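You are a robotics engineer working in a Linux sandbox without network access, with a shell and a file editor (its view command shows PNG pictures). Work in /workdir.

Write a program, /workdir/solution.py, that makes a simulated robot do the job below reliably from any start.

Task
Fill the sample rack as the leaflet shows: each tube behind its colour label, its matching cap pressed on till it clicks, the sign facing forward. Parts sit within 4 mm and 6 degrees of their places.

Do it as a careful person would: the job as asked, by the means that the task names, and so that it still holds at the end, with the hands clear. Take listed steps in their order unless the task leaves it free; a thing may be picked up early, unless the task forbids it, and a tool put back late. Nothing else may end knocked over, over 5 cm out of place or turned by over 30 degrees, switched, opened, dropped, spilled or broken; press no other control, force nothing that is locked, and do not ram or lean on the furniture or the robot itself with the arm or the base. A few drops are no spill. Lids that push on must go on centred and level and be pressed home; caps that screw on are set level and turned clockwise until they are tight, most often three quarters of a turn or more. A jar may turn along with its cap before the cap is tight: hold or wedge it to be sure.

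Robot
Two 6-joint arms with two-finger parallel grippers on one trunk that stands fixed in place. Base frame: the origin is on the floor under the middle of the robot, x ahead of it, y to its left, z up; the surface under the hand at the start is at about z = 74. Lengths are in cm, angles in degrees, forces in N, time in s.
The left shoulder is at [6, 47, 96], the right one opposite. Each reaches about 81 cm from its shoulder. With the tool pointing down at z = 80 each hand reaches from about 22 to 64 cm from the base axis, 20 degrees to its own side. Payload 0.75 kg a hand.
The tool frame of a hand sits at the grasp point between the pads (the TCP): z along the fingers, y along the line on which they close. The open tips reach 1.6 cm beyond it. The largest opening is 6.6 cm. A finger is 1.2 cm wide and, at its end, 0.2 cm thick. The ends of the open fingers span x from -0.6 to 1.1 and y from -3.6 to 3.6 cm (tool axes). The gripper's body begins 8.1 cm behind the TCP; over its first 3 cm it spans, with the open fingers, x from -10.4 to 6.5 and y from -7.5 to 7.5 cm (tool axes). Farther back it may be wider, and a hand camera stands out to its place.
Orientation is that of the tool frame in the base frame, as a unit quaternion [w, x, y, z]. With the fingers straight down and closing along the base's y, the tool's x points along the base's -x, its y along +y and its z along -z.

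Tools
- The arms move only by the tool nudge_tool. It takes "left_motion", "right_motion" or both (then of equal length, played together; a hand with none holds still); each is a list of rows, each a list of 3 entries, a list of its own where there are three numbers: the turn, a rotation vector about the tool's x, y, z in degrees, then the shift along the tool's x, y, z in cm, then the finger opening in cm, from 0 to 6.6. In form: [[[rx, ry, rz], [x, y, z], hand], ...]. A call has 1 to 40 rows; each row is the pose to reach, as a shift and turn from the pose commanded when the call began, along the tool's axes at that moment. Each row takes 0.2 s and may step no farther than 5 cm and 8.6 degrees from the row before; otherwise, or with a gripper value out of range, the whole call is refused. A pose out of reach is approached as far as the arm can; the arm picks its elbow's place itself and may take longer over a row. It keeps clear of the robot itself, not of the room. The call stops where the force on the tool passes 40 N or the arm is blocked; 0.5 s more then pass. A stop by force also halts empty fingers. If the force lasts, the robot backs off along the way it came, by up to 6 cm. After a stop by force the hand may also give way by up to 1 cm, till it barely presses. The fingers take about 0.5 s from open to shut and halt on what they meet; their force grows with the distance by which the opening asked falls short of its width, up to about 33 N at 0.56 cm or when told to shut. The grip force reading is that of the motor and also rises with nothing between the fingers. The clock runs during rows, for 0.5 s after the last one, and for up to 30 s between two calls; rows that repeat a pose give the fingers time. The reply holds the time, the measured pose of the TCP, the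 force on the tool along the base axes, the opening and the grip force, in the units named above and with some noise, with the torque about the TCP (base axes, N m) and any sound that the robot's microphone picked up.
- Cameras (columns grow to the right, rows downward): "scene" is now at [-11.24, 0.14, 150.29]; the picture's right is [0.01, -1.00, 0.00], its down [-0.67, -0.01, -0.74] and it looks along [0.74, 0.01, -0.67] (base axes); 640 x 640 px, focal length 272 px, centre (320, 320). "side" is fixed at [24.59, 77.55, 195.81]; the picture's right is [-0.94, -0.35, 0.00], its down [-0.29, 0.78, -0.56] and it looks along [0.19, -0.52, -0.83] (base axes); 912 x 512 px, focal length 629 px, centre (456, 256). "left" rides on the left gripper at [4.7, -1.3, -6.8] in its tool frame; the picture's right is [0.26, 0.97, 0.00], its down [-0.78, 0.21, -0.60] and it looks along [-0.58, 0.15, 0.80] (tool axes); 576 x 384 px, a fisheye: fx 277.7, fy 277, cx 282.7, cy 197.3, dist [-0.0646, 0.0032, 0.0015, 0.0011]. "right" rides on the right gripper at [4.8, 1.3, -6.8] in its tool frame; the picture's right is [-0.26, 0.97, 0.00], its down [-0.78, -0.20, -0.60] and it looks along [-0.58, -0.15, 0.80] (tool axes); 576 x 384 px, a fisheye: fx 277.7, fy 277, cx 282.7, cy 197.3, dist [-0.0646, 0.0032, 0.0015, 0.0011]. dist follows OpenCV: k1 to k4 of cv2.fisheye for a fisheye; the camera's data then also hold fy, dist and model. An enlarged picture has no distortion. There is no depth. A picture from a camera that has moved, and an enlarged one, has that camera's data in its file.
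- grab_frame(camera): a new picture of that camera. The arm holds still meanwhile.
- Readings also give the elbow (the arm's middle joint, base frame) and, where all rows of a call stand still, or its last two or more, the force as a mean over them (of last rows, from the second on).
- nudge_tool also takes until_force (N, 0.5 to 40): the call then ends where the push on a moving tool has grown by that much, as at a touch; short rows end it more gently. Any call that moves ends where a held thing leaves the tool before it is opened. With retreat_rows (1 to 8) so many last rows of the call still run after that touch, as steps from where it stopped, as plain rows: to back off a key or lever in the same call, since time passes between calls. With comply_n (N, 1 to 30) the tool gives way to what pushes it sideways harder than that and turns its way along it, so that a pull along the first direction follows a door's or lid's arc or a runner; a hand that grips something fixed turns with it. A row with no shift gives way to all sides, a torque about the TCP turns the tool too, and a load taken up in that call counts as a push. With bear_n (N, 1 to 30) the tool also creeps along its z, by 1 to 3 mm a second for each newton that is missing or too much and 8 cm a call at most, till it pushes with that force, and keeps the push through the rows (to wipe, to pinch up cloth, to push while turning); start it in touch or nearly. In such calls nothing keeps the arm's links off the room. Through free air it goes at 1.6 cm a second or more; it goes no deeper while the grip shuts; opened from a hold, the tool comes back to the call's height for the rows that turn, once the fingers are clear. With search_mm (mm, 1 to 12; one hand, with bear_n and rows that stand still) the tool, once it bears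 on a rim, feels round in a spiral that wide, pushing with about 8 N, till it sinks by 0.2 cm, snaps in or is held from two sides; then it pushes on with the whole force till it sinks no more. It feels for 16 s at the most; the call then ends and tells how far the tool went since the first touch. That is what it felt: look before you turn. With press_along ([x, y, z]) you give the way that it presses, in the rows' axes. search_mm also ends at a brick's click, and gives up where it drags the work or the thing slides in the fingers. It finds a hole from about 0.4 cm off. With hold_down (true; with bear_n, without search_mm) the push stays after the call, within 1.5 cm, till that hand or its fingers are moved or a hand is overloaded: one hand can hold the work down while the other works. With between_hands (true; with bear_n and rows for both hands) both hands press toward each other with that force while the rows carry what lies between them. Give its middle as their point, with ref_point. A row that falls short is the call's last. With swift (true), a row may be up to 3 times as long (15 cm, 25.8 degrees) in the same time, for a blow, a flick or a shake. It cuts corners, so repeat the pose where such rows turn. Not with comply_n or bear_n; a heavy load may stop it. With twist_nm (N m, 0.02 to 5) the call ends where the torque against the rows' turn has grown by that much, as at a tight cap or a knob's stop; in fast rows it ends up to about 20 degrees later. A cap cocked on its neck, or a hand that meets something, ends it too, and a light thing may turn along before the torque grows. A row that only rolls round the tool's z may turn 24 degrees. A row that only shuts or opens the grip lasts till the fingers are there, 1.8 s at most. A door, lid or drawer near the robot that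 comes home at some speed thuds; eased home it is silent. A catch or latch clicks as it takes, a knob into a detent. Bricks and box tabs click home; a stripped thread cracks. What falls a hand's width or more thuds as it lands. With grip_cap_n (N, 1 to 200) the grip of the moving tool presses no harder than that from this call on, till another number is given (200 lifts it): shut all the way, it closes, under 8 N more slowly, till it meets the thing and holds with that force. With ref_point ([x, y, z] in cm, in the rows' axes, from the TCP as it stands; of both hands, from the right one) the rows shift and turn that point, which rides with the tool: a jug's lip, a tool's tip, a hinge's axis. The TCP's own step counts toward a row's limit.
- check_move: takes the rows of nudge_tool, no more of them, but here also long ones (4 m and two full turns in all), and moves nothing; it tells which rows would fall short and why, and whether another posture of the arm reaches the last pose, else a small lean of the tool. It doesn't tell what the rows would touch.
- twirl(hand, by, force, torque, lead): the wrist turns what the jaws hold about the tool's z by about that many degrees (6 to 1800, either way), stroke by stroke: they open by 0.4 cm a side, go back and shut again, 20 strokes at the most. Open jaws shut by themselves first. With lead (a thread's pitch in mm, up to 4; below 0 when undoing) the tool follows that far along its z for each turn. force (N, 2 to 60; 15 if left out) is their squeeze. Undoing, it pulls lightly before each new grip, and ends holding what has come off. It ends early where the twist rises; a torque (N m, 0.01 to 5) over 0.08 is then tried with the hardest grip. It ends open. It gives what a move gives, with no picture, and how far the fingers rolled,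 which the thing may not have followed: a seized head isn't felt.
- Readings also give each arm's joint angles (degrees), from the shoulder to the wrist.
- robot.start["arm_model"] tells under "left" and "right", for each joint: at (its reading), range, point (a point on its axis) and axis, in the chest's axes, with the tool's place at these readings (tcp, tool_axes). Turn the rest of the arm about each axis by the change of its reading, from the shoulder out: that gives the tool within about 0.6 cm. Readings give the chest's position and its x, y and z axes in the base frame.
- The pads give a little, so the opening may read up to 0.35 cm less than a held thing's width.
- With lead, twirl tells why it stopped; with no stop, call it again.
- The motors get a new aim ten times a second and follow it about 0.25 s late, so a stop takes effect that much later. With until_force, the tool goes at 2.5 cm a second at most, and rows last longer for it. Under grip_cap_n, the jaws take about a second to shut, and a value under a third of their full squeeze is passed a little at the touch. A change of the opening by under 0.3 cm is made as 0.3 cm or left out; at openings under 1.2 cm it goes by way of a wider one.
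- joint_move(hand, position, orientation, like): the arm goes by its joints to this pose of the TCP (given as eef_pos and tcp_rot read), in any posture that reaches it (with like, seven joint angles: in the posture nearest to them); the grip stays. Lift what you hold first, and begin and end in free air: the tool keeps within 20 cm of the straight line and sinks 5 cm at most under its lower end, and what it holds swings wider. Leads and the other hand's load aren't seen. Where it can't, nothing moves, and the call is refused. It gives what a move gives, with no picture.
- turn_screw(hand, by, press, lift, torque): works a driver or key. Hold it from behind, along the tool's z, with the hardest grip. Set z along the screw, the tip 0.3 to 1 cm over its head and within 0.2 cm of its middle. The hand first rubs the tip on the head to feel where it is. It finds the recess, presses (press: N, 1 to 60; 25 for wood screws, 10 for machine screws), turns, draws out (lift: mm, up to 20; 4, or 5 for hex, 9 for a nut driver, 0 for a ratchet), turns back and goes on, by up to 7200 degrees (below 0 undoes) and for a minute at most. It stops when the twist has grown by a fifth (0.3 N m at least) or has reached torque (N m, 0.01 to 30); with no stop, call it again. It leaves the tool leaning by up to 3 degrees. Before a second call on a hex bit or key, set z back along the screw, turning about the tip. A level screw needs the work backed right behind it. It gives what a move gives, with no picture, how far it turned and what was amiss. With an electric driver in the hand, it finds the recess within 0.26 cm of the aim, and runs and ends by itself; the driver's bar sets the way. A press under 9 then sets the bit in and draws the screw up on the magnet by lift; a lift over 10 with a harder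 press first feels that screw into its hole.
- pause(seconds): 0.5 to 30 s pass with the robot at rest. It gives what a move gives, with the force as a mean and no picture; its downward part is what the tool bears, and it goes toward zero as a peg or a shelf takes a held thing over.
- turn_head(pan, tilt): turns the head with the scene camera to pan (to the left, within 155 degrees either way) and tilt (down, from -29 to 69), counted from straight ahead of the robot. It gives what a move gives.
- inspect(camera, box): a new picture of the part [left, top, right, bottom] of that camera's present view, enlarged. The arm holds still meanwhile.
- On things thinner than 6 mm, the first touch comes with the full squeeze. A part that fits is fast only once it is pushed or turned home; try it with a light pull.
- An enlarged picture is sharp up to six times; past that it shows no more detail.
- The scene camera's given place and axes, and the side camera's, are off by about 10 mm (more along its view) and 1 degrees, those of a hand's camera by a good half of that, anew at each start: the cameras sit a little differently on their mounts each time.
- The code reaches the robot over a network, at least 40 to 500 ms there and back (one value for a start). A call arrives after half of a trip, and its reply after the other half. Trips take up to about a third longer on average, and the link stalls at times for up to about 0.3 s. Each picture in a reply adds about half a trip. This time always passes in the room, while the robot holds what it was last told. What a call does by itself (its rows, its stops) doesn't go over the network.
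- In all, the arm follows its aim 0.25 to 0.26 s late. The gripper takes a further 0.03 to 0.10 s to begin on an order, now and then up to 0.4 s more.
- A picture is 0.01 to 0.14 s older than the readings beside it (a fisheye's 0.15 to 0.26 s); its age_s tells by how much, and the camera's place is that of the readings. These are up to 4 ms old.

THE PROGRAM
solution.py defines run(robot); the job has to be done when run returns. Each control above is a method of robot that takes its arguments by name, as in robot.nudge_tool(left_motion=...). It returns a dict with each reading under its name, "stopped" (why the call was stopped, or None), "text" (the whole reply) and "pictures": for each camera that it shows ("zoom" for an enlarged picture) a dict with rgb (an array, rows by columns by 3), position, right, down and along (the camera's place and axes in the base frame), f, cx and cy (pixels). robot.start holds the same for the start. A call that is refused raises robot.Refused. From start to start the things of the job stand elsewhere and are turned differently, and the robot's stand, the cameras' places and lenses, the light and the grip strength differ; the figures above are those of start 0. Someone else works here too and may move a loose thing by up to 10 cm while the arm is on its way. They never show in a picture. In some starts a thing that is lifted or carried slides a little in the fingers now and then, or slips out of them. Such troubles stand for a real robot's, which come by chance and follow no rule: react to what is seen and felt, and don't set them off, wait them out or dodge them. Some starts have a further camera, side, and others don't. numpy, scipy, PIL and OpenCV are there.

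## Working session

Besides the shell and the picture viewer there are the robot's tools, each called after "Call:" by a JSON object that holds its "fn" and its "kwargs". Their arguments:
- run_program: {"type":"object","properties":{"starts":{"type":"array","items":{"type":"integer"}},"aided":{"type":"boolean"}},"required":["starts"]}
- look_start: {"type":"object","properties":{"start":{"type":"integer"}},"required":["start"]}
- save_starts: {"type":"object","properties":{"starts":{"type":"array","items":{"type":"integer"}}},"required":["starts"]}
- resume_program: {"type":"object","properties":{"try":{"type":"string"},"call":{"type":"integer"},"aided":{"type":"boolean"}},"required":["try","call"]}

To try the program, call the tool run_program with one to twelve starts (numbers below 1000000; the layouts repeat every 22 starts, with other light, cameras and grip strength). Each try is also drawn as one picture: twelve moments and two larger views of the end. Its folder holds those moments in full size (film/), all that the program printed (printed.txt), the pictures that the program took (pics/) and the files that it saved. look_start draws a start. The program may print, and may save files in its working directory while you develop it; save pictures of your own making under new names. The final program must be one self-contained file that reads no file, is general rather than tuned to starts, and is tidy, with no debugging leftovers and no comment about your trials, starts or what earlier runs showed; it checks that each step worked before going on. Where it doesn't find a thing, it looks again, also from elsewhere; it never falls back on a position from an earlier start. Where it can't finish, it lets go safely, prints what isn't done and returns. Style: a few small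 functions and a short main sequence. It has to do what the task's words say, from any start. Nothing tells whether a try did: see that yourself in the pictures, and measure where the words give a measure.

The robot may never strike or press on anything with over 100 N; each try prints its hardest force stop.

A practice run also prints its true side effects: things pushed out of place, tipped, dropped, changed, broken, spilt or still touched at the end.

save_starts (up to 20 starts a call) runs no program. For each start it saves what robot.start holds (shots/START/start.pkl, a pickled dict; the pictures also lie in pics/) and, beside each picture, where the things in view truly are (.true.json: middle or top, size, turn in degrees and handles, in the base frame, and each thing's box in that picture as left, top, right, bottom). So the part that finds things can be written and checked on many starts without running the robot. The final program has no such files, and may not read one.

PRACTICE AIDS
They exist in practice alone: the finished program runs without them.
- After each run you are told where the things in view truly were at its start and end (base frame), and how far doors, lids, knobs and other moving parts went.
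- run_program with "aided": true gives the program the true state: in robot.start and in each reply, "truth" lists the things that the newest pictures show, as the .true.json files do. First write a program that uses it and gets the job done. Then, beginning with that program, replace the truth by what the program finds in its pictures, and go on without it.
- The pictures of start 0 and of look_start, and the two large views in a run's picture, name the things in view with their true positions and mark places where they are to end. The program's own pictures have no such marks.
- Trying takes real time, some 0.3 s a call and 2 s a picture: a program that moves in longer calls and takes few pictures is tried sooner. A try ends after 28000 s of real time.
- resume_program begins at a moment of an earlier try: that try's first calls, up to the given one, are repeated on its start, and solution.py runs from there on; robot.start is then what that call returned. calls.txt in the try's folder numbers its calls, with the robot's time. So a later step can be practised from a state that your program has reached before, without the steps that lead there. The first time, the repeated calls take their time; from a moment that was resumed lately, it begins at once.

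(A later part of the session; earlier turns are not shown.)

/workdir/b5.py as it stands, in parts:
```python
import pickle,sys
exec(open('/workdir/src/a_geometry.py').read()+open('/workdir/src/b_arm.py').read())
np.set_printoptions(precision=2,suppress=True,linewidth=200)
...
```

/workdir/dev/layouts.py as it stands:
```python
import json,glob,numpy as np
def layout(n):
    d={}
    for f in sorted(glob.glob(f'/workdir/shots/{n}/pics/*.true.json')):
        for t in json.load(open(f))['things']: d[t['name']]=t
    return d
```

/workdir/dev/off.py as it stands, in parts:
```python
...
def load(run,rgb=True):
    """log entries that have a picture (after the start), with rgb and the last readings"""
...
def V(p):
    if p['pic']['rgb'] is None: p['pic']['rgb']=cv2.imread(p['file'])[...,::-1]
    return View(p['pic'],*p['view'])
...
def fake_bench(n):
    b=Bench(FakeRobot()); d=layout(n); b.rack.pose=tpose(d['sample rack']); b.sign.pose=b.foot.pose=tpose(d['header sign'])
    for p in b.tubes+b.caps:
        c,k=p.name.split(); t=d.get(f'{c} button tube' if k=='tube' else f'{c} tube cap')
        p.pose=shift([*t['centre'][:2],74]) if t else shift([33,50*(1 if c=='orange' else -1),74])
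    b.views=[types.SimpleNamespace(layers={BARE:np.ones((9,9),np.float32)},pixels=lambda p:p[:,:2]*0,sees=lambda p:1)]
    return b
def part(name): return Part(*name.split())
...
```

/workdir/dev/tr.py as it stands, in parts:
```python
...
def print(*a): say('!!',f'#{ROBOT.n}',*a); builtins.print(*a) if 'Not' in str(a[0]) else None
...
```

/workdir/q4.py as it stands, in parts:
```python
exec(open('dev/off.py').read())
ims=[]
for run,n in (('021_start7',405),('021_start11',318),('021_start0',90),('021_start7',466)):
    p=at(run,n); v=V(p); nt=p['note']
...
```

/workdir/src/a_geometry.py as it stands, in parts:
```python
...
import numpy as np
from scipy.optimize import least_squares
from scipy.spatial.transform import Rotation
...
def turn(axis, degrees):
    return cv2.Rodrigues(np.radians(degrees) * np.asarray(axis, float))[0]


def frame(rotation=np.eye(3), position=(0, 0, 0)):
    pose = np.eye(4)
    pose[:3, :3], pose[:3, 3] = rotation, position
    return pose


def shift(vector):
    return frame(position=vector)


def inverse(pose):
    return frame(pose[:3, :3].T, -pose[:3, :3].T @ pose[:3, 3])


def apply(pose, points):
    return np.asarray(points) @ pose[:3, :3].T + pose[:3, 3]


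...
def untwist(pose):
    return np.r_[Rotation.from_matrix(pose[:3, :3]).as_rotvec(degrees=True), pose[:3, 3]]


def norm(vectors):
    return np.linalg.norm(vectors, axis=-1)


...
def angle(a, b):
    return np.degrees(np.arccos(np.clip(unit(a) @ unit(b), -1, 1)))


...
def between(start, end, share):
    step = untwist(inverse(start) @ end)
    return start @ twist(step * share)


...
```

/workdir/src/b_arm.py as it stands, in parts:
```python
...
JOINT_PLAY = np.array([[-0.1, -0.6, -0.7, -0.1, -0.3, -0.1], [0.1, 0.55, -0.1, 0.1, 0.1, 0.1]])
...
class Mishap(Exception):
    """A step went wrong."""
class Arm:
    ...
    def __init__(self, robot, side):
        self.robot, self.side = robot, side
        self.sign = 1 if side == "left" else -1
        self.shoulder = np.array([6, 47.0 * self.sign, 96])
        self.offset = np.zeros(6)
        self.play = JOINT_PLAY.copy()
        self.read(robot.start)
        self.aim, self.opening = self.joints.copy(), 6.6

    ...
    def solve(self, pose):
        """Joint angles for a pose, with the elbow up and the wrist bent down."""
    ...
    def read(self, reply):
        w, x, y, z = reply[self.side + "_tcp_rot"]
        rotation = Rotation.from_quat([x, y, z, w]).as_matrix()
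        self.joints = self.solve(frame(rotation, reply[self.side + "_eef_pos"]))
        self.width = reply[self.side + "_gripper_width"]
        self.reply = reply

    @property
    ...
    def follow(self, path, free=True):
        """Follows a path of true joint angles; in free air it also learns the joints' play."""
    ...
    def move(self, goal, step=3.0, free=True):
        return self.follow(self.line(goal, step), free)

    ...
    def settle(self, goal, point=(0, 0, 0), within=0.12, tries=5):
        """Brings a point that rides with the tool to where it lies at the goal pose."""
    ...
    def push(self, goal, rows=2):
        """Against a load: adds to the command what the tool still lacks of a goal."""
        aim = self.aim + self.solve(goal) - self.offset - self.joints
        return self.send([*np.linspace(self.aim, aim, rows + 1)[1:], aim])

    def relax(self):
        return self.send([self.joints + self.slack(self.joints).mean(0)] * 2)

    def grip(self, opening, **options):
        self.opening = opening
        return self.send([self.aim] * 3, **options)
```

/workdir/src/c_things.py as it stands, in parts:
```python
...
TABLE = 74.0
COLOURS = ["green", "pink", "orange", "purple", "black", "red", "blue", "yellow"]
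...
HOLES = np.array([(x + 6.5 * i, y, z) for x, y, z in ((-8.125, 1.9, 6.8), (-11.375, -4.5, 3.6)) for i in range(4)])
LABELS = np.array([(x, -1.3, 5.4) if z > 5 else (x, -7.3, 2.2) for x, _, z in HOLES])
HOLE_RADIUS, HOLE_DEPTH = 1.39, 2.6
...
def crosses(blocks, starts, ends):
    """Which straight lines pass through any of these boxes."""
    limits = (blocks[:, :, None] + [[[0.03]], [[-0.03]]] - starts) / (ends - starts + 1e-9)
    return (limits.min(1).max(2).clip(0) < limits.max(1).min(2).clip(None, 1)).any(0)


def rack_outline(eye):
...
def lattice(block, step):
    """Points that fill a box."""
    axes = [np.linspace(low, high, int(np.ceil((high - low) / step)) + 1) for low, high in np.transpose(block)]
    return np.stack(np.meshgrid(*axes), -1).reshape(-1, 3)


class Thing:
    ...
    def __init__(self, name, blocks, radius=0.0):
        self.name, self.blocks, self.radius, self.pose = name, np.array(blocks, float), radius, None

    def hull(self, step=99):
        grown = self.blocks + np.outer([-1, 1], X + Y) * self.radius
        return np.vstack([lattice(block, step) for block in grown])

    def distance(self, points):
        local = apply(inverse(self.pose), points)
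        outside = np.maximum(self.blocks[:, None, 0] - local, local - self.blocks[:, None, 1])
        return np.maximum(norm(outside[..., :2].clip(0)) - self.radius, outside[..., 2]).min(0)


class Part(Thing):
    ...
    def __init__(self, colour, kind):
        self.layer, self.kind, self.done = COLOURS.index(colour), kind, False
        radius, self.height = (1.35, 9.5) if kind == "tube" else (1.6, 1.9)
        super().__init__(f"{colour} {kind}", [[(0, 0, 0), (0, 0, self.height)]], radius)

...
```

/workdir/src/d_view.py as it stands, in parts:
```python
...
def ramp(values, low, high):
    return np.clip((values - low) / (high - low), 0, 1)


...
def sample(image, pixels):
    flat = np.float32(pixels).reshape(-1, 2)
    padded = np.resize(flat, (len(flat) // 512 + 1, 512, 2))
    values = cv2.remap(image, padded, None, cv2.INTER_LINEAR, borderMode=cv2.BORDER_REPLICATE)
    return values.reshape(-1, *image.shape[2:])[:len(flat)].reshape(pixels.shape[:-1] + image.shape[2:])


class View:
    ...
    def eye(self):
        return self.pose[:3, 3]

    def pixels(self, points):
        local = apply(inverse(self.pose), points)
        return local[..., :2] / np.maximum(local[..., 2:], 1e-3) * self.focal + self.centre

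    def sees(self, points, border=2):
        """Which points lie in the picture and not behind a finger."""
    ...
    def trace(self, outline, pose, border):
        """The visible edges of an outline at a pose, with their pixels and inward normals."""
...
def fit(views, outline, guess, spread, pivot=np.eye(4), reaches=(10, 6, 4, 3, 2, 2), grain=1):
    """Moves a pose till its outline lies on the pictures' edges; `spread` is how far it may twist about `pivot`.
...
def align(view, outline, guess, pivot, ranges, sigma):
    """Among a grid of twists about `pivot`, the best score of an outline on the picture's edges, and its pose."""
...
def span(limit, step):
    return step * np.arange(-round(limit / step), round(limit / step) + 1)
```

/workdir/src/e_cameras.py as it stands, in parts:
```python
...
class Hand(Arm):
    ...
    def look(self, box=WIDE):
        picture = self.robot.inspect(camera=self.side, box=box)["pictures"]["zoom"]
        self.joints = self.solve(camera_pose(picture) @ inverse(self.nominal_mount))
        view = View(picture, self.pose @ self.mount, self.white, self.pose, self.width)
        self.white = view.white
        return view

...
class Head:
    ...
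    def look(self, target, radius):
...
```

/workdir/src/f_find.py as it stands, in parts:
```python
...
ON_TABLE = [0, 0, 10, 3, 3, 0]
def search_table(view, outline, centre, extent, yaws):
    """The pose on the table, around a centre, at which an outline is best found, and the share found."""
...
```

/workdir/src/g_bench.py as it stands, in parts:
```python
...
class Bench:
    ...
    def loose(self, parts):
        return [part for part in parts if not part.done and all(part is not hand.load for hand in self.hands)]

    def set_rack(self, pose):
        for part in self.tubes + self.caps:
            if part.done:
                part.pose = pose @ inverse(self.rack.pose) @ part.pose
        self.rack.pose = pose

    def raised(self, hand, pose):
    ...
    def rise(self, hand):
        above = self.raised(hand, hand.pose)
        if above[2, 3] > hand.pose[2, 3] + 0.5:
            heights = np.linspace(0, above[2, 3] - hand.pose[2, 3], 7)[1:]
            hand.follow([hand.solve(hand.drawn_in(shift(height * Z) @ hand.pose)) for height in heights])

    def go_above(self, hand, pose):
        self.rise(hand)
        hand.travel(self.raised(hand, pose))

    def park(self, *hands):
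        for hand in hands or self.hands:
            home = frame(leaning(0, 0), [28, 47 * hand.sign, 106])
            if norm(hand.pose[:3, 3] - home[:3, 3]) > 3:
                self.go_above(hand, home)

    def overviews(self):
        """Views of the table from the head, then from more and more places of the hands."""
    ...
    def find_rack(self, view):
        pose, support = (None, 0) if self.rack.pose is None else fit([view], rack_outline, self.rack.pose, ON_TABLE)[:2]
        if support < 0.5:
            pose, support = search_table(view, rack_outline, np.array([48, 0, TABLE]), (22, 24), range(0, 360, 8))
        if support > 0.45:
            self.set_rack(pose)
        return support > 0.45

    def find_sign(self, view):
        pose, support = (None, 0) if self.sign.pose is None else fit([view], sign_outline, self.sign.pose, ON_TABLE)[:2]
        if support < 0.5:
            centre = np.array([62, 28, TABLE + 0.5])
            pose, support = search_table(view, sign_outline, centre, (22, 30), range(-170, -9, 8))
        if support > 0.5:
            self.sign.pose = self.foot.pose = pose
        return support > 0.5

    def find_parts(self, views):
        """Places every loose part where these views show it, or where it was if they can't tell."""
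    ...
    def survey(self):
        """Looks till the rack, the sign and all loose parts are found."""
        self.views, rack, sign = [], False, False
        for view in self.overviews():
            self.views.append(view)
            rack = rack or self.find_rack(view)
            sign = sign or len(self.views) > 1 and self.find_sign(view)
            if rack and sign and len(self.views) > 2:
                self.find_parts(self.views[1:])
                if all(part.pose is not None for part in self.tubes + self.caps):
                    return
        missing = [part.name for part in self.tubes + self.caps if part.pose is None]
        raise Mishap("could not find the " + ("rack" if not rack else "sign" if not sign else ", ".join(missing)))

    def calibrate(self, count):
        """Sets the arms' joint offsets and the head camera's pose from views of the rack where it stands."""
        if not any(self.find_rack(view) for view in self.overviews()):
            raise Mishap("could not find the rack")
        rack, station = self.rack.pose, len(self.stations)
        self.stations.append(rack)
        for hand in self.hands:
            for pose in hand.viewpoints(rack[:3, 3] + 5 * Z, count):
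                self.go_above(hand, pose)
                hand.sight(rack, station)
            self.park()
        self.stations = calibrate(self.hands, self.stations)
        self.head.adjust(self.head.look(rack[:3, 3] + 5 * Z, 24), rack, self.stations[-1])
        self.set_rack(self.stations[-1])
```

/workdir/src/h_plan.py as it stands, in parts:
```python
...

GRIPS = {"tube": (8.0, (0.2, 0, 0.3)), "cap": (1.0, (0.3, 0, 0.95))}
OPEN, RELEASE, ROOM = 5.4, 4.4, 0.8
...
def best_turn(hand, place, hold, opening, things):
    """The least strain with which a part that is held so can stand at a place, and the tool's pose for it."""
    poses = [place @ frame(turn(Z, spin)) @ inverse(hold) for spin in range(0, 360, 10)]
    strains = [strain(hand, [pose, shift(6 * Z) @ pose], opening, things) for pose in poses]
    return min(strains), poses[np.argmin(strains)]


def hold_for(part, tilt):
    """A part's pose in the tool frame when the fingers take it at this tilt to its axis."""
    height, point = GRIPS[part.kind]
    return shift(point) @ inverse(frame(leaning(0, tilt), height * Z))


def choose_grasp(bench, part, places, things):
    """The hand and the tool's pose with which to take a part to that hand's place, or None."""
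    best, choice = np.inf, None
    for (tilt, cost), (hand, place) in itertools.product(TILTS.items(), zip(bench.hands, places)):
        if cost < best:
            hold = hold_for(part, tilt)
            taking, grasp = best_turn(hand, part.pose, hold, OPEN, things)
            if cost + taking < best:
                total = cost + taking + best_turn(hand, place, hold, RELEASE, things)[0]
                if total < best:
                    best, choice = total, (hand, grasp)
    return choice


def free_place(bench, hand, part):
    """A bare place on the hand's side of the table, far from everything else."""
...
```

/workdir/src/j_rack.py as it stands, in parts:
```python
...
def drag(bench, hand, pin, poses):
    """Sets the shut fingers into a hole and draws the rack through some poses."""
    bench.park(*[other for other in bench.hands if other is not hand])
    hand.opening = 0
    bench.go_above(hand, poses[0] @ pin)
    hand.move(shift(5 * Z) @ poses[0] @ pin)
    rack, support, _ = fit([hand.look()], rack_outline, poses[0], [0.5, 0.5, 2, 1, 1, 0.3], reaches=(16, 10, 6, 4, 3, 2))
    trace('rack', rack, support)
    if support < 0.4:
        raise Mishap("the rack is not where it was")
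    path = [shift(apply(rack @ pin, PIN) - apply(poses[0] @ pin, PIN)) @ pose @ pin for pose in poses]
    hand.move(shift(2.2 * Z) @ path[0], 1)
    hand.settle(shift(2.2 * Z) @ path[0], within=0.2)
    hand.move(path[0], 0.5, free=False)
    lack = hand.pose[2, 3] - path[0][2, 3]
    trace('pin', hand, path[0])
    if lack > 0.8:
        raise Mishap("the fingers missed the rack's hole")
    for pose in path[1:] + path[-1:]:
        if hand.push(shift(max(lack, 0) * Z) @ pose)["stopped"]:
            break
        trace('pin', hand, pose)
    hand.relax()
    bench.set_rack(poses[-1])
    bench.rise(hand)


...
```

```bash
cd /workdir && cat > q3.py <<'E'
exec(open('dev/off.py').read())
def tname(n):
    c,k=n.split(); return f'{c} button tube' if k=='tube' else f'{c} tube cap'
F={'plain':lambda x:x,'.03-.7':lambda x:ramp(x,.03,.7),'.05-.5':lambda x:ramp(x,.05,.5)}
rows={k:[] for k in F}
for run in ('021_start7','021_start11','021_start0'):
    log,P=load(run,False)
    for p in P:
        nt=p['note']
        if not nt or nt[0]!='hold': continue
        v=V(p); p['pic']['rgb']=None
        Q=part(nt[1]); tilt=angle(nt[2][:3,2],-Z); hold=hold_for(Q,tilt); lay=v.layers[Q.layer]; out=[]; flag=False
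        piv=shift(GRIPS[Q.kind][0]*Z)
        for k,f in F.items():
            v.layers[Q.layer]=f(lay)
            guess=align(v,Q.outline,v.hand@hold,piv,[0,0,0,0,0,span(1,.1)-.8],3)[1]
            q,s,I=fit([v],Q.outline,guess,[0.3,2.5,0,.15,.03,.3],piv,(5,4,3,2,2,2),2)
            d=untwist(inverse(v.hand@hold@piv)@q@piv); out.append(f'{d[[1,3,5]]} {s:.2f}'); flag|=s<0.7 or norm(d[3:])>0.3 or abs(d[1])>2
            t=p['truth'].get(tname(nt[1])); e=(q[:3,:3].T@(t['centre']-apply(q,Q.height/2*Z)))[2] if t else np.nan
            rows[k].append([s,*d[[1,3,5]],e,Q.kind=='cap'])
        if flag: print(run[4:],p['n'],nt[1],*out,f'{e:.2f}')
for k in F:
    r=np.array(rows[k]); print(k,np.nanmedian(r[r[:,-1]==0],0),np.nanmedian(r[r[:,-1]==1],0))
E
python q3.py
```

```text
start7 205 orange tube [ 0.68 -0.02 -0.24] 0.64 [ 0.94 -0.02 -0.22] 0.64 [ 1.06 -0.   -0.21] 0.71 -0.10
start7 287 pink cap [ 0.16 -0.03  0.19] 0.94 [ 0.24 -0.09  0.24] 0.94 [ 0.17 -0.13  0.28] 0.94 -0.15
start7 466 blue tube [ 1.85  0.01 -0.97] 0.86 [ 1.89  0.01 -0.97] 0.86 [ 2.11  0.   -0.96] 0.90 -0.14
start7 494 blue tube [ 1.3  -0.1  -0.17] 0.48 [ 1.38 -0.08 -0.18] 0.50 [ 1.4  -0.07 -0.16] 0.51 0.08
start7 544 black cap [ 0.01 -0.06 -0.03] 0.62 [ 0.09 -0.09 -0.01] 0.64 [ 0.14 -0.09  0.  ] 0.61 0.08
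start7 587 red cap [-0.13 -0.04  0.22] 0.93 [ 0.02 -0.07  0.27] 0.93 [ 0.13 -0.1   0.31] 0.93 -0.19
start7 720 yellow cap [-0.08 -0.05  0.19] 0.94 [-0.24 -0.11  0.24] 0.90 [-0.33 -0.15  0.27] 0.90 -0.25
start11 65 red tube [-0.17  0.03 -1.07] 0.85 [-0.5   0.02 -1.18] 0.93 [-0.28 -0.   -1.12] 0.91 0.01
start11 130 yellow cap [-0.24 -0.    0.22] 0.89 [-0.13 -0.05  0.28] 0.89 [ 0.01 -0.08  0.31] 0.93 -0.13
start11 267 green tube [ 2.41 -0.06 -0.77] 0.67 [ 2.53 -0.06 -0.78] 0.74 [ 2.61 -0.08 -0.76] 0.85 -0.02
start0 194 black cap [0.1  0.01 0.1 ] 0.62 [0.05 0.02 0.11] 0.52 [0.13 0.02 0.11] 0.55 0.00
start0 324 green tube [ 1.03 -0.04  0.19] 0.37 [-0.16 -0.    0.15] 0.38 [ 0.41 -0.02  0.18] 0.35 0.54
plain [ 0.85  0.1  -0.    0.05 -0.05  0.  ] [ 0.93  0.01 -0.01  0.12  0.    1.  ]
.03-.7 [ 0.88  0.08  0.    0.05 -0.    0.  ] [ 0.93  0.   -0.05  0.14 -0.03  1.  ]
.05-.5 [ 0.88  0.35 -0.02  0.06 -0.03  0.  ] [ 0.93 -0.06 -0.08  0.16 -0.06  1.  ]
```

```bash
cd /workdir && cp -r src src_021 && python - <<'E'
def sub(f,*pairs):
    s=open(f).read()
    for a,b in zip(pairs[::2],pairs[1::2]):
        assert s.count(a)==1,(f,a,s.count(a))
        s=s.replace(a,b)
    open(f,'w').write(s)
sub('src/a_geometry.py','import least_squares','import least_squares, linear_sum_assignment')
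sub('src/b_arm.py','''        self.play = JOINT_PLAY.copy()
''','''        self.play, self.snapped = JOINT_PLAY.copy(), False
''','''        self.reply = reply
''','''        self.snapped |= "snap" in reply["text"]
        self.reply = reply
''')
sub('src/c_things.py','''self.name, self.blocks, self.radius, self.pose = name, np.array(blocks, float), radius, None
''','''self.name, self.blocks, self.radius = name, np.array(blocks, float), radius
        self.pose, self.done = None, False
''','''self.layer, self.kind, self.done = COLOURS.index(colour), kind, False''','''self.layer, self.kind, self.hole = COLOURS.index(colour), kind, None''')
sub('src/g_bench.py','''        for part in self.tubes + self.caps:
            if part.done:
                part.pose = pose @ inverse(self.rack.pose) @ part.pose
        self.rack.pose = pose
''','''        for thing in self.things():
            if thing.done:
                thing.pose = pose @ inverse(self.rack.pose) @ thing.pose
        self.rack.pose = pose

    def rack_edges(self, eye):
        """The rack's outline without what the other things hide of it."""
        edges, local = rack_outline(eye), inverse(self.rack.pose)
        placed = [(thing.pose, thing) for thing in self.things(self.rack)]
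        placed += [(hand.pose @ hand.hold, hand.load) for hand in self.hands if hand.load]
        corners = np.reshape([apply(local @ pose, thing.hull()) for pose, thing in placed], (-1, 8, 3))
        return edges[~crosses(np.stack([corners.min(1), corners.max(1)], 1), edges[:, :3], eye)]

    def rack_from(self, view):
        """The rack's pose as a close view shows it, which makes up for the error of that camera's pose."""
        pose, support, _ = fit([view], self.rack_edges, self.rack.pose, [0.5, 0.5, 2, 1, 1, 0.3],
                               reaches=(16, 10, 6, 4, 3, 2))
        trace('rack', pose, support)
        if support < 0.4:
            raise Mishap("the rack is not where it was")
        return pose
''','''else fit([view], rack_outline, self.rack.pose, ON_TABLE)[:2]''','''else fit([view], self.rack_edges, self.rack.pose, ON_TABLE)[:2]''',
'''            centre = np.array([62, 28, TABLE + 0.5])
            pose, support = search_table(view, sign_outline, centre, (22, 30), range(-170, -9, 8))''','''            centre = np.array([60, 0, TABLE + 0.5])
            pose, support = search_table(view, sign_outline, centre, (24, 58), range(-170, -9, 8))''',
'''        self.views, rack, sign = [], False, False
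''','''        self.views, rack, sign = [], False, self.sign.done or any(hand.load is self.sign for hand in self.hands)
''',
'''        self.set_rack(self.stations[-1])
''','''        self.set_rack(self.stations[-1])

    def read_labels(self):
        """Gives each tube and cap the hole behind the label of its colour."""
        swatches = apply(self.rack.pose, LABELS[:, None] + lattice([(-0.8, 0, 0.3), (0.8, 0, 0.7)], 0.4))
        shares = np.zeros((len(COLOURS), len(HOLES)))
        for view in self.overviews():
            shown = [(sample(layer, view.pixels(swatches)) * view.sees(swatches)).mean(1) for layer in view.layers]
            shares = np.maximum(shares, shown[:len(COLOURS)])
            colours, holes = linear_sum_assignment(-shares)
            if shares[colours, holes].min() > 0.4:
                for part in self.tubes + self.caps:
                    part.hole = HOLES[holes[part.layer]]
                return
        raise Mishap("could not read the rack's labels")
''')
sub('src/h_plan.py','GRIPS = {"tube": (8.0, (0.2, 0, 0.3)), "cap": (1.0, (0.3, 0, 0.95))}','GRIPS = {"tube": (7.5, (0.2, 0, 0.3)), "cap": (1.0, (0.3, 0, 1.1))}',
'''"""The hand and the tool's pose with which to take a part to that hand's place, or None."""''','''"""The hand, the tool's pose and the hold with which to take a part to that hand's place, or None."""''',
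'total, (hand, grasp)','total, (hand, grasp, hold)')
sub('src/j_rack.py','''    rack, support, _ = fit([hand.look()], rack_outline, poses[0], [0.5, 0.5, 2, 1, 1, 0.3], reaches=(16, 10, 6, 4, 3, 2))
    trace('rack', rack, support)
    if support < 0.4:
        raise Mishap("the rack is not where it was")
''','''    rack = bench.rack_from(hand.look())
''')
E
cat > src/i_parts.py <<'E'


# ---------------------------------------------------------------- tubes and caps

SEATS = {"tube": (0, HOLE_DEPTH), "cap": (6.9, 1.1)}


def locate(view, part):
    """Sets a part's place on the table from a close view."""
    guess = align(view, part.outline, part.pose, np.eye(4), [0, 0, 0, span(1.5, 0.25), span(1.5, 0.25), 0], 3)[1]
    pose, support, _ = fit([view], part.outline, guess, [0, 0, 0, 1, 1, 0], reaches=(6, 4, 3, 2, 2), grain=2)
    trace('locate', part, pose, support)
    part.pose = pose if support > 0.4 else None
    if part.pose is None:
        raise Mishap(f"the {part.name} is not where it was")


def check_hold(hand):
    """Measures anew how a part sits in the fingers, where it may have slid."""
    part, view = hand.load, hand.look()
    if abs(hand.width - 2 * part.radius + 0.15) > 0.3:
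        raise Mishap(f"the {part.name} is not in the fingers")
    pinch = shift(GRIPS[part.kind][0] * Z)
    guess = align(view, part.outline, hand.pose @ hand.hold, pinch, [0, 0, 0, 0, 0, span(1, 0.1) - 0.6], 3)[1]
    pose, support, _ = fit([view], part.outline, guess, [0, 2.5, 0, 0.15, 0, 0.3], pinch, (5, 4, 3, 2, 2, 2), 2)
    trace('hold', hand, pose, support)
    if support > 0.4:
        hand.hold = inverse(hand.pose) @ pose
    return view


def pick(bench, hand, part, grasp, hold):
    aside = shift(-part.pose[:3, 3]) @ grasp
    hand.opening = OPEN
    bench.go_above(hand, grasp)
    view, expected = hand.look(), part.pose
    bench.find_parts([view])
    if part.pose is None or norm(part.pose[:3, 3] - expected[:3, 3]) > 2.5:
        raise Mishap(f"the {part.name} has been moved")
    locate(view, part)
    hand.move(shift(part.pose[:3, 3] + 3.5 * Z) @ aside, 1.5)
    locate(hand.look(), part)
    hand.move(shift(part.pose[:3, 3]) @ aside, 0.5)
    hand.settle(shift(part.pose[:3, 3]) @ aside)
    hand.grip(0)
    hand.load, hand.hold = part, hold
    check_hold(hand)
    bench.rise(hand)


def release(bench, hand):
    hand.relax()
    hand.load.pose = shift((hand.pose @ hand.hold)[:3, 3])
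    hand.grip(RELEASE)
    hand.load = None
    bench.rise(hand)


def carry(bench, hand, place, height, things):
    """Brings the held part to a height above a place; gives its pose at that place and a view from above."""
    cost, pose = best_turn(hand, place, hand.hold, RELEASE, things)
    if cost == np.inf:
        raise Mishap(f"there is no room to set the {hand.load.name} down")
    bench.go_above(hand, pose)
    hand.move(shift(height * Z) @ pose)
    return pose @ hand.hold, check_hold(hand)


def set_down(bench, hand):
    part = hand.load
    place, _ = carry(bench, hand, free_place(bench, hand, part), 4, bench.things())
    pose = place @ inverse(hand.hold)
    hand.move(shift(0.6 * Z) @ pose, 1)
    hand.settle(shift(0.6 * Z) @ pose, hand.hold[:3, 3], within=0.25)
    hand.move(shift(-0.25 * Z) @ pose, 0.25, free=False)
    release(bench, hand)
    part.pose[2, 3] = TABLE


def take(bench, part, places=None, depth=0):
    """Picks a part up so that it can be set at one of two places, one for each hand; first makes room for that."""
    things = bench.things(part, bench.tubes[part.layer] if bench.tubes[part.layer].done else None)
    choice = choose_grasp(bench, part, places or [free_place(bench, hand, part) for hand in bench.hands], things)
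    if choice:
        bench.park(*[hand for hand in bench.hands if hand is not choice[0]])
        pick(bench, choice[0], part, *choice[1:])
        return choice[0]
    others = bench.loose([other for other in bench.tubes + bench.caps if other is not part])
    if depth > 3 or not (places or others):
        raise Mishap(f"the {part.name} is out of reach")
    blocker = part if places else min(others, key=lambda other: other.distance(apply(part.pose, part.hull(2))).min() - other.height)
    set_down(bench, take(bench, blocker, None, depth + 1))
    return take(bench, part, places, depth + 1)


def thread_in(hand, keys, point):
    """Leads a point of the held thing, slowly and in touch, through some poses."""
    tool = shift(-point) @ inverse(hand.hold)
    hand.move(shift(1.5 * Z) @ keys[0] @ tool)
    hand.move(keys[0] @ tool, 1)
    hand.settle(keys[0] @ tool, apply(hand.hold, point))
    trace('hover', hand, keys[-1])
    path = []
    for start, end in zip(keys, keys[1:]):
        change = untwist(inverse(start) @ end)
        count = int(max(norm(change[:3]) / 2, norm(change[3:]) / 0.25)) + 1
        path += [hand.solve(between(start, end, (i + 1) / count) @ tool) for i in range(count)]
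    hand.follow(path, free=False)
    trace('in', hand, keys[-1])


def tilt_in(hand, rim, depth):
    """Hooks the held tube's edge into, or the cap's over, a rim and rights it; gives how far it lacks of its depth."""
    side = hand.sign * (1 if hand.load.kind == "tube" else -1)
    steps = [(12, 0.45, 0.9), (12, 0.45, -0.4), (12, -0.5, -0.5), (0, -0.5, -0.7), (0, 0, -depth)]
    thread_in(hand, [rim @ frame(turn(X, hand.sign * lean), [0, side * y, z]) for lean, y, z in steps], 0 * Z)
    return (hand.pose @ hand.hold)[2, 3] - rim[2, 3] + depth


def press_home(hand, rim):
    """Presses the held cap straight down, harder and harder, till it snaps."""
    x, y, _ = (hand.pose @ hand.hold)[:3, 3]
    for _ in range(8):
        if hand.snapped or hand.reply["stopped"]:
            break
        hand.push(frame(rim[:3, :3], [x, y, (hand.pose @ hand.hold)[2, 3] - 0.45]) @ inverse(hand.hold))
        trace('press', hand, shift(-1.1 * Z) @ rim)
    return hand.snapped


def check_seated(bench, part):
    """Looks whether a part that was let go stands in its place in the rack."""
    part.pose, part.done = shift(seat_of(part, bench.rack.pose)), True
    for view in itertools.islice(bench.overviews(), 7):
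        pose, support, _ = fit([view], part.outline, part.pose, [0, 0, 0, 0.3, 0.3, 0.3], reaches=(5, 3, 2, 2), grain=2)
        trace('seated', part, pose, support)
        if support > 0.3 and norm((pose - part.pose)[:3, 3]) < 0.7:
            return
    part.pose, part.done = None, False
    raise Mishap(f"the {part.name} is not in its place")


def seat_of(part, rack):
    height, depth = SEATS[part.kind]
    return apply(rack, part.hole + (height - depth) * Z)


def place_part(bench, part):
    """Sets a tube into its hole or presses a cap onto its tube."""
    place, depth = shift(seat_of(part, bench.rack.pose)), SEATS[part.kind][1]
    hand = take(bench, part, [place] * 2)
    for _ in range(4):
        hand.snapped = False
        pose, view = carry(bench, hand, place, 7, bench.things(bench.tubes[part.layer]))
        rim = frame(pose[:3, :3], seat_of(part, bench.rack_from(view)) + depth * Z)
        if tilt_in(hand, rim, depth) < 0.7 and part.kind == "tube" or hand.snapped or press_home(hand, rim):
            release(bench, hand)
            return check_seated(bench, part)
    raise Mishap(f"the {part.name} does not go home")
E
grep -n "hover\|'in'\|press" runs/021_start7/out.txt | awk 'NR>20' | cut -c1-150 | grep -v press | head -70
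```

```text
134:#360 hover [0.05 0.53 0.85] lean 12  [0.7, 1.1, 5.1]  
150:#389 hover [0.05 0.38 0.88] lean 12 true [-0.26 0.45 0.95] tilt 11 [5.2, -9.8, -3.6]  
160:#412 hover [-0.08 -0.46 0.84] lean 12 true [-0.19 -0.34 0.95] tilt 12 [0.9, 1.8, 4.5]  
170:#437 hover [0.01 0.50 0.74] lean 12 true [-0.01 0.77 -0.14] tilt 12 [0.4, -1.8, 8.7]  
174:#448 hover [0.02 0.43 0.71] lean 12 true [-0.03 0.75 -0.05] tilt 13 [9.3, -24.7, -2.1]  
178:#460 hover [-0.23 0.43 1.17] lean 12 true [-0.37 0.80 0.35] tilt 13 [-4.6, 10.6, 0.9]  
190:#505 hover [-0.13 1.72 -0.09] lean 14 true [-0.25 1.57 -0.00] tilt 14 [-3.1, 9.8, 4.4]  
200:#528 hover [0.01 -0.49 0.83] lean 12 true [-0.23 -0.36 0.96] tilt 12 [-4.6, -10.5, 0.7]  
210:#551 hover [-0.02 0.42 0.72] lean 12 true [-0.07 0.49 0.77] tilt 12 [-7.4, -26.6, -1.6]  
234:#596 hover [-0.06 -0.50 0.89] lean 12 true [-0.17 -0.37 0.97] tilt 12 [8.8, -20.0, -1.0]  stops so far: 1, the hardest at 47 N
248:#627 hover [-0.02 0.47 0.84] lean 12 true [-0.16 0.53 0.97] tilt 13 [-4.8, -11.1, 0.7]  stops so far: 1, the hardest at 47 N
282:#697 hover [-0.03 0.50 0.80] lean 12 true [-0.14 0.56 0.57] tilt 12 [2.8, 3.7, 3.8]  stops so far: 1, the hardest at 47 N
295:#727 hover [0.06 -0.37 0.83] lean 12 true [-0.19 -0.42 1.07] tilt 12 [2.7, -5.8, 4.2]  stops so far: 1, the hardest at 47 N
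299:#737 hover [0.00 -0.42 0.88] lean 12 true [-0.18 -0.43 1.07] tilt 11 [6.7, -20.5, -3.1]  stops so far: 1, the hardest at 47 N
313:#757 hover [0.04 -0.49 0.74] lean 12 true [-0.24 -0.51 0.97] tilt 11 [3.3, -7.6, -5.7]  stops so far: 1, the hardest at 47 N
335:#801 hover [0.02 -0.44 0.90] lean 12 true [-0.19 -0.42 1.07] tilt 12 [-0.5, 0.3, -7.0]  stops so far: 1, the hardest at 47 N
```

```bash
cd /workdir && sed -n '168,344p' runs/021_start7/out.txt | grep -v "locate\|survey" | cut -c1-135 | sed 's/stops so far.*//' | awk '/press/{c++; if(c>3&&!/snap/)next} !/press/{c=0} {print}' | head -90
```

```text
#434 hold l blue tube tilt 22 w 2.55 fit [1.33 0.13 1.06] sup 0.65 true-mine [0.23 0.15 0.70] tilt 0 vs 0
#434 rack [36.88 -0.85 73.91] yaw -86.8 lean 0.6 sup 0.53
#437 hover [0.01 0.50 0.74] lean 12 true [-0.01 0.77 -0.14] tilt 12 [0.4, -1.8, 8.7]  
#438 in [0.32 -0.29 -1.80] lean 1 true [0.13 -0.17 -2.55] tilt 2 [0.2, -6.5, 22.3]  
#442 hold l blue tube tilt 22 w 2.55 fit [4.89 -0.07 0.28] sup 0.22 true-mine [0.28 0.28 0.56] tilt 2 vs 1
#442 rack [36.87 -0.86 73.89] yaw -86.8 lean 0.6 sup 0.51
#448 hover [0.02 0.43 0.71] lean 12 true [-0.03 0.75 -0.05] tilt 13 [9.3, -24.7, -2.1]  
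#449 in [0.34 -0.24 -1.81] lean 1 true [0.16 -0.06 -2.55] tilt 2 [-0.4, -8.1, 17.9]  
#453 hold l blue tube tilt 22 w 2.55 fit [2.22 0.22 0.80] sup 0.42 true-mine [0.29 0.29 0.51] tilt 2 vs 0
#453 rack [36.89 -0.84 73.87] yaw -86.8 lean 0.6 sup 0.50
#460 hover [-0.23 0.43 1.17] lean 12 true [-0.37 0.80 0.35] tilt 13 [-4.6, 10.6, 0.9]  
#461 in [0.33 -0.20 -1.78] lean 1 true [0.16 -0.04 -2.55] tilt 1 [2.3, -10.2, 15.5]  
!! #461 the blue tube does not go into its hole
#466 hold l blue tube tilt 22 w 2.55 fit [1.88 0.29 0.96] sup 0.78 true-mine [0.45 0.26 1.04] tilt 1 vs 0
#477 == fill blue tube
#494 hold l blue tube tilt 15 w 2.55 fit [2.62 -0.34 0.10] sup 0.74 true-mine [0.16 0.20 -0.20] tilt 1 vs 0
#498 hold l blue tube tilt 15 w 2.55 fit [3.38 -0.45 0.42] sup 0.50 true-mine [-0.05 0.05 -0.39] tilt 1 vs 0
#498 rack [36.90 -0.81 73.79] yaw -86.9 lean 0.6 sup 0.57
#505 hover [-0.13 1.72 -0.09] lean 14 true [-0.25 1.57 -0.00] tilt 14 [-3.1, 9.8, 4.4]  
#506 in [0.40 0.18 -3.00] lean 1 true [0.09 0.08 -2.65] tilt 1 [2.4, -7.6, 27.1]  
#509 == fill yellow tube
#521 hold r yellow tube tilt 22 w 2.55 fit [0.01 0.02 -0.17] sup 0.92 true-mine [0.07 0.21 -0.08] tilt 0 vs 0
#525 hold r yellow tube tilt 22 w 2.55 fit [-0.39 0.05 -0.18] sup 0.90 true-mine [0.24 0.08 -0.07] tilt 0 vs 0
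#525 rack [36.94 -0.82 74.08] yaw -87.0 lean 0.2 sup 0.50
#528 hover [0.01 -0.49 0.83] lean 12 true [-0.23 -0.36 0.96] tilt 12 [-4.6, -10.5, 0.7]  
#529 in [0.10 -0.07 -2.43] lean 0 true [-0.12 0.02 -2.35] tilt 1 [0.8, 2.9, 5.0]  
#532 == fill black cap
#544 hold r black cap tilt 21 w 3.05 fit [-0.17 -0.06 0.09] sup 0.48 true-mine [-0.02 0.12 -0.06] tilt 1 vs 0
#548 hold r black cap tilt 21 w 3.05 fit [1.50 -0.21 0.23] sup 0.73 true-mine [0.23 0.27 -0.04] tilt 1 vs 1
#548 rack [37.10 -0.82 74.11] yaw -87.0 lean 0.3 sup 0.46
#551 hover [-0.02 0.42 0.72] lean 12 true [-0.07 0.49 0.77] tilt 12 [-7.4, -26.6, -1.6]  
#552 in [0.05 -0.02 -0.98] lean 0 true [-0.10 0.06 -0.95] tilt 4 [-8.4, -21.3, 0.3]  
#553 press [0.08 0.04 -0.99] lean 0 true [-0.03 0.13 -0.95] tilt 4 [-5.8, -14.7, 4.6]  
#554 press [0.12 0.08 -1.02] lean 0 true [-0.03 0.13 -0.95] tilt 4 [-5.1, -14.8, 6.4]  
#555 press [0.13 0.11 -1.03] lean 0 true [0.04 0.21 -0.95] tilt 4 [-1.4, -2.1, 9.4]  
#561 press [0.14 0.01 -1.19] lean 0 true [0.04 0.07 -1.15] tilt 0 [0.1, 1.7, 16.9]  heard: snap
#564 == fill red cap
!! #573 the left arm stopped in row 4 (left hand): the force on the tool passed its limit at 47 N (the readings are from after the stop
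#574 == fill red cap
#587 hold l red cap tilt 5 w 3.0 fit [-2.15 0.09 -0.14] sup 0.86 true-mine [0.19 0.08 -0.06] tilt 0 vs 0
#591 hold l red cap tilt 5 w 3.0 fit [-1.57 0.07 -0.11] sup 0.86 true-mine [0.05 0.21 -0.26] tilt 1 vs 1
#591 rack [36.96 -0.72 73.86] yaw -86.9 lean 0.5 sup 0.46
#596 hover [-0.06 -0.50 0.89] lean 12 true [-0.17 -0.37 0.97] tilt 12 [8.8, -20.0, -1.0]  
#597 in [0.12 -0.22 -1.07] lean 0 true [0.07 -0.13 -0.95] tilt 0 [-6.0, 12.8, 3.4]  
#598 press [0.28 -0.34 -1.01] lean 1 true [0.19 -0.21 -0.95] tilt 0 [-7.1, 14.6, 6.3]  
#599 press [0.23 -0.37 -1.03] lean 0 true [0.19 -0.21 -0.95] tilt 0 [-5.7, 11.8, 7.7]  
#600 press [0.28 -0.36 -1.04] lean 0 true [0.19 -0.21 -0.95] tilt 0 [-1.3, 1.6, 13.3]  
#601 press [0.28 -0.36 -1.13] lean 0 true [0.19 -0.21 -1.05] tilt 0 [3.3, -4.4, 18.7]  heard: snap | 
#604 == fill blue cap
#617 hold r blue cap tilt 22 w 3.05 fit [-0.20 0.00 -0.00] sup 0.76 true-mine [-0.10 0.19 -0.01] tilt 0 vs 0
#622 hold r blue cap tilt 22 w 3.02 fit [0.69 -0.05 0.06] sup 0.79 true-mine [0.19 0.19 0.01] tilt 0 vs 1
#622 rack [37.02 -0.84 74.12] yaw -87.0 lean 0.3 sup 0.43
#627 hover [-0.02 0.47 0.84] lean 12 true [-0.16 0.53 0.97] tilt 13 [-4.8, -11.1, 0.7]  
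#628 in [-0.04 0.04 -1.09] lean 0 true [-0.17 0.09 -0.95] tilt 1 [-4.6, -11.1, 3.0]  
#629 press [0.12 0.14 -1.10] lean 0 true [0.04 0.18 -0.95] tilt 1 [-4.1, -8.6, 4.6]  
#630 press [0.29 0.22 -1.07] lean 1 true [0.11 0.26 -0.95] tilt 1 [-1.0, -0.2, 8.5]  
#631 press [0.24 0.14 -1.12] lean 1 true [0.18 0.20 -0.95] tilt 0 [0.5, 0.1, 8.3]  
#642 hold r blue cap tilt 22 w 3.02 fit [1.15 -0.15 -0.03] sup 0.83 true-mine [0.11 0.17 -0.18] tilt 1 vs 0
#642 rack [37.02 -0.83 74.09] yaw -87.0 lean 0.2 sup 0.38
!! #642 the rack is not where it was
#646 hold r blue cap tilt 22 w 3.02 fit [-0.26 -0.07 -0.07] sup 0.86 true-mine [-0.03 0.02 -0.18] tilt 1 vs 1
#652 == fill blue cap
#664 hold r blue cap tilt 14 w 3.02 fit [-0.66 0.02 -0.01] sup 0.82 true-mine [-0.00 0.06 -0.05] tilt 0 vs 0
#668 hold r blue cap tilt 14 w 3.02 fit [0.08 -0.06 0.10] sup 0.82 true-mine [0.22 0.17 -0.03] tilt 0 vs 0
#668 rack [37.06 -0.75 74.20] yaw -87.0 lean 0.1 sup 0.34
!! #668 the rack is not where it was
#672 hold r blue cap tilt 14 w 3.02 fit [-0.24 -0.04 0.09] sup 0.79 true-mine [-0.02 0.06 -0.03] tilt 1 vs 1
#679 == fill blue cap
#691 hold r blue cap tilt 4 w 3.0 fit [-1.73 0.04 -0.01] sup 0.81 true-mine [0.01 0.04 -0.05] tilt 0 vs 0
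#695 hold r blue cap tilt 4 w 3.0 fit [-1.52 0.00 0.33] sup 0.89 true-mine [0.26 0.14 0.32] tilt 0 vs 0
#695 rack [37.04 -0.78 74.10] yaw -86.9 lean 0.2 sup 0.43
#697 hover [-0.03 0.50 0.80] lean 12 true [-0.14 0.56 0.57] tilt 12 [2.8, 3.7, 3.8]  
#698 in [0.05 0.05 -0.78] lean 1 true [-0.06 0.10 -0.95] tilt 1 [-4.3, -10.9, 3.9]  
#699 press [0.24 0.21 -0.79] lean 1 true [0.11 0.25 -0.95] tilt 0 [-6.5, -15.2, 8.6]  
#700 press [0.28 0.22 -0.80] lean 1 true [0.15 0.34 -0.95] tilt 0 [-1.7, -7.1, 13.3]  
#701 press [0.27 0.22 -0.91] lean 1 true [0.11 0.25 -1.05] tilt 1 [-0.9, -3.8, 17.1]  heard: snap | 
#704 == fill yellow cap
#720 hold l yellow cap tilt 22 w 3.05 fit [-0.27 0.08 -0.24] sup 0.81 true-mine [0.26 0.00 -0.16] tilt 0 vs 0
#724 hold l yellow cap tilt 22 w 3.05 fit [-1.90 0.06 -0.13] sup 0.78 true-mine [-0.07 0.16 -0.47] tilt 1 vs 1
#724 rack [36.83 -0.76 73.84] yaw -86.6 lean 0.3 sup 0.53
#727 hover [0.06 -0.37 0.83] lean 12 true [-0.19 -0.42 1.07] tilt 12 [2.7, -5.8, 4.2]  
#728 in [-0.02 0.10 -0.27] lean 1 true [-0.27 0.03 -0.05] tilt 3 [-2.2, 6.4, 10.6]  
#732 hold l yellow cap tilt 22 w 3.05 fit [-3.12 0.09 -0.17] sup 0.73 true-mine [0.02 0.14 -0.48] tilt 3 vs 0
#732 rack [36.83 -0.74 73.84] yaw -86.6 lean 0.3 sup 0.51
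#737 hover [0.00 -0.42 0.88] lean 12 true [-0.18 -0.43 1.07] tilt 11 [6.7, -20.5, -3.1]  
#738 in [-0.12 -0.07 -1.18] lean 0 true [-0.33 -0.07 -0.95] tilt 2 [-2.3, 7.4, 3.6]  
#739 press [-0.01 -0.08 -1.20] lean 0 true [-0.19 -0.04 -0.95] tilt 3 [0.3, 0.4, 6.0]  
#740 press [0.01 -0.08 -1.22] lean 0 true [-0.24 -0.12 -0.95] tilt 3 [-1.9, 2.9, 7.6]  
#741 press [0.03 -0.07 -1.23] lean 0 true [-0.19 -0.04 -0.95] tilt 3 [0.6, 0.1, 8.5]  
#752 hold l yellow cap tilt 22 w 3.05 fit [-3.15 0.08 -0.15] sup 0.73 true-mine [-0.01 0.15 -0.49] tilt 2 vs 0
```

```bash
cd /workdir && cat > q5.py <<'E'
exec(open('dev/off.py').read())
log,P=load(sys.argv[1],False); side=sys.argv[2]
for e in log[int(sys.argv[3]):int(sys.argv[4])]:
    if side+'_eef_pos' in e: print(e['n'],e['call'],e['time_s'],e[side+'_eef_pos'],e[side+'_joint angles'],e[side+'_ft_force'],e[side+'_gripper_width'],e['stopped'] or '',[l[:150] for l in e['text'].split('\n') if not l.startswith(('time_s','left_','right_','chest','head','left joints','right joints','stops so'))])
    else: print(e['n'],e['call'])
E
python q5.py 021_start7 left 495 508;  python q5.py 021_start7 left 568 575
```

```text
495 nudge_tool 759.7 [36.34, 42.71, 99.64] [14.3, -16.8, 0.0, 121.5, -10.8, 62.8, 36.6] [1.8, -1.2, -9.2] 2.55  []
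496 nudge_tool 763.4 [33.35, -2.61, 98.96] [66.7, 46.5, 0.0, 32.4, -16.1, 97.6, 73.2] [-8.4, 20.3, -6.8] 2.55  []
497 nudge_tool 765.2 [33.07, -2.64, 90.17] [67.1, 44.5, 0.0, 53.1, -16.7, 79.2, 78.5] [1.1, -4.0, 3.5] 2.55  []
498 inspect
499 nudge_tool 766.9 [32.96, -3.5, 88.01] [68.4, 64.6, 0.0, 19.3, -19.5, 103.3, 73.4] [-4.6, 10.8, 0.5] 2.55  []
500 nudge_tool 768.4 [33.22, -3.75, 86.1] [68.4, 67.4, 0.0, 17.5, -19.9, 102.5, 73.1] [-4.9, 13.6, 0.7] 2.55  []
501 nudge_tool 769.6 [33.25, -3.6, 85.54] [68.4, 67.1, 0.0, 19.2, -20.0, 101.6, 73.2] [2.6, -5.5, 1.9] 2.55  []
502 nudge_tool 770.8 [33.18, -3.43, 85.58] [68.3, 67.0, 0.0, 19.3, -19.9, 102.0, 72.8] [-1.3, 4.1, 3.2] 2.55  []
503 nudge_tool 772.0 [33.16, -3.27, 85.59] [68.3, 66.3, 0.0, 20.7, -19.7, 101.7, 72.6] [7.6, -18.4, 8.8] 2.55  []
504 nudge_tool 773.2 [33.11, -3.16, 85.62] [68.3, 66.0, 0.0, 21.3, -19.9, 101.6, 72.3] [7.4, -18.9, 11.0] 2.55  []
505 nudge_tool 774.4 [33.12, -3.13, 85.63] [68.3, 68.4, 0.0, 16.5, -20.1, 104.5, 71.5] [-3.1, 9.8, 4.4] 2.55  []
506 nudge_tool 780.9 [33.36, -2.53, 82.98] [67.0, 48.5, 0.0, 59.7, -18.3, 68.7, 81.4] [2.4, -7.6, 27.1] 2.55  []
507 nudge_tool 781.9 [33.34, -2.58, 83.01] [67.1, 48.8, 0.0, 59.0, -18.3, 69.4, 81.0] [-6.6, 16.7, 0.9] 2.55  []
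568 inspect
569 nudge_tool 878.0 [40.33, 28.74, 91.27] [28.8, 9.7, 0.0, 106.7, -1.8, 60.5, -3.4] [-9.0, 6.0, 0.2] 5.43  []
570 inspect
571 nudge_tool 881.2 [37.8, 29.45, 77.38] [29.7, 24.1, 0.0, 117.8, -2.4, 37.8, -2.0] [1.9, -0.6, 4.6] 5.43  []
572 inspect
573 nudge_tool 882.9 [37.2, 29.71, 75.59] [29.8, 26.4, 0.0, 118.8, -2.4, 35.2, -0.1] [-0.9, -0.2, 2.9] 5.43 stopped in row 4 (left hand): the force on the tool passed its limit at 47 N (the readings are from after the stop); the commanded pose is now the measured one ['stopped in row 4 (left hand): the force on the tool passed its limit at 47 N (the readings are from after the stop); the commanded pose is now the mea']
574 nudge_tool 885.1 [38.15, 29.4, 93.85] [29.9, 5.2, 0.0, 107.4, -2.3, 66.6, -1.0] [-0.8, -0.8, -8.0] 5.43  []
```

```bash
cd /workdir && cat > q6.py <<'E'
exec(open('dev/off.py').read())
for run in ('021_start7','021_start11','021_start0'):
  log,P=load(run,False); out=[]
  for a,b in zip(P,P[1:]):
    if a['note'] and a['note'][0]=='locate' and b['note'] and b['note'][0]=='locate' and b['view'][3]>4:
        H=b['view'][2]; Q=part(b['note'][1]); t=angle(H[:3,2],-Z); G={'tube':(8,(.2,0,.3)),'cap':(1,(.3,0,.95))}[Q.kind]
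        foot=apply(H,G[1])-G[0]*Z; s=b['camera']
        out.append(f"{b['n']}{s[0]}{Q.kind[0]} t{t:.0f} dz{foot[2]-77.5:+.2f} dxy{norm(foot[:2]-a['note'][2][:2,3]):.2f} q3={b['reply'][s+'_joint angles'][3]:.0f}")
  print(run,*out,sep=' | ')
E
python q6.py; python q5.py 021_start7 left 574 587 | cut -c1-150
```

```text
021_start7 | 55lc t15 dz+0.22 dxy0.17 q3=104 | 145lt t22 dz-0.10 dxy0.08 q3=98 | 168rt t22 dz+0.47 dxy0.19 q3=63 | 196lt t22 dz-0.46 dxy0.34 q3=47 | 224rt t22 dz+0.29 dxy0.11 q3=91 | 248rc t22 dz-0.05 dxy0.17 q3=100 | 283lc t14 dz+0.06 dxy0.14 q3=110 | 317lc t22 dz+0.02 dxy0.30 q3=126 | 348rc t14 dz+0.16 dxy0.60 q3=119 | 378lt t14 dz+0.05 dxy0.17 q3=54 | 401rt t30 dz+0.11 dxy0.14 q3=60 | 424lt t23 dz+0.28 dxy0.09 q3=83 | 485lt t12 dz-0.91 dxy0.58 q3=138 | 517rt t22 dz-0.06 dxy0.20 q3=106 | 540rc t22 dz+0.09 dxy0.11 q3=122 | 572lc t0 dz-2.02 dxy1.27 q3=118 | 582lc t2 dz-0.79 dxy0.40 q3=117 | 612rc t22 dz-0.04 dxy0.18 q3=91 | 660rc t14 dz-0.05 dxy0.33 q3=122 | 687rc t4 dz-0.03 dxy0.11 q3=128 | 712lc t23 dz+0.02 dxy0.14 q3=109 | 787lc t22 dz-0.04 dxy0.05 q3=124
021_start11 | 55rt t14 dz+0.02 dxy0.19 q3=59 | 83rc t2 dz-1.15 dxy0.62 q3=96 | 105rc t14 dz+0.07 dxy0.17 q3=117 | 126lc t4 dz-0.02 dxy0.44 q3=94 | 234lt t22 dz-0.00 dxy0.04 q3=105 | 288lt t14 dz-0.00 dxy0.15 q3=104 | 314rt t22 dz-0.26 dxy0.26 q3=101 | 336lt t22 dz+0.13 dxy0.05 q3=80 | 360rt t22 dz-0.08 dxy0.13 q3=100 | 382rc t22 dz+0.05 dxy0.04 q3=135 | 411lc t14 dz-0.08 dxy0.19 q3=121 | 437lc t22 dz-0.05 dxy0.17 q3=133 | 463rc t4 dz-0.02 dxy0.10 q3=132
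021_start0 | 58lt t14 dz+0.10 dxy0.15 q3=84 | 80lt t14 dz+0.20 dxy0.15 q3=111 | 103lc t4 dz+0.11 dxy0.01 q3=93 | 146rc t14 dz+0.20 dxy0.11 q3=86 | 168rc t14 dz-0.19 dxy0.06 q3=103 | 190rc t14 dz-0.01 dxy0.14 q3=107 | 314lt t22 dz-0.08 dxy0.47 q3=81 | 341lt t14 dz-0.10 dxy0.41 q3=110 | 371lt t14 dz+0.30 dxy0.84 q3=109
574 nudge_tool 885.1 [38.15, 29.4, 93.85] [29.9, 5.2, 0.0, 107.4, -2.3, 66.6, -1.0] [-0.8, -0.8, -8.0] 5.43  []
575 nudge_tool 887.4 [27.38, 47.67, 105.87] [-0.2, -26.9, 0.0, 116.2, -1.7, 91.7, -1.8] [9.3, 0.4, 3.5] 5.43  []
576 inspect
577 inspect
578 inspect
579 nudge_tool 891.2 [40.0, 28.59, 92.02] [29.4, 8.1, 0.0, 107.5, -2.2, 60.2, -2.6] [-9.7, 5.8, -0.1] 5.43  []
580 inspect
581 nudge_tool 894.3 [38.65, 29.15, 78.61] [29.4, 22.5, 0.0, 117.3, -2.2, 37.9, -1.9] [1.3, -0.6, 5.0] 5.43  []
582 inspect
583 nudge_tool 896.0 [38.5, 29.02, 75.64] [29.6, 26.8, 0.0, 118.1, -2.4, 32.2, -1.6] [1.0, 1.9, 17.1] 5.46  []
584 nudge_tool 897.2 [38.65, 28.79, 75.84] [29.7, 26.2, 0.0, 118.7, -1.9, 30.7, -2.2] [9.1, -5.3, -6.3] 5.43  []
585 nudge_tool 898.6 [38.64, 28.77, 75.86] [29.8, 26.2, 0.0, 118.7, -2.1, 30.7, -2.0] [5.3, -3.1, -0.9] 3.0  []
586 inspect
```

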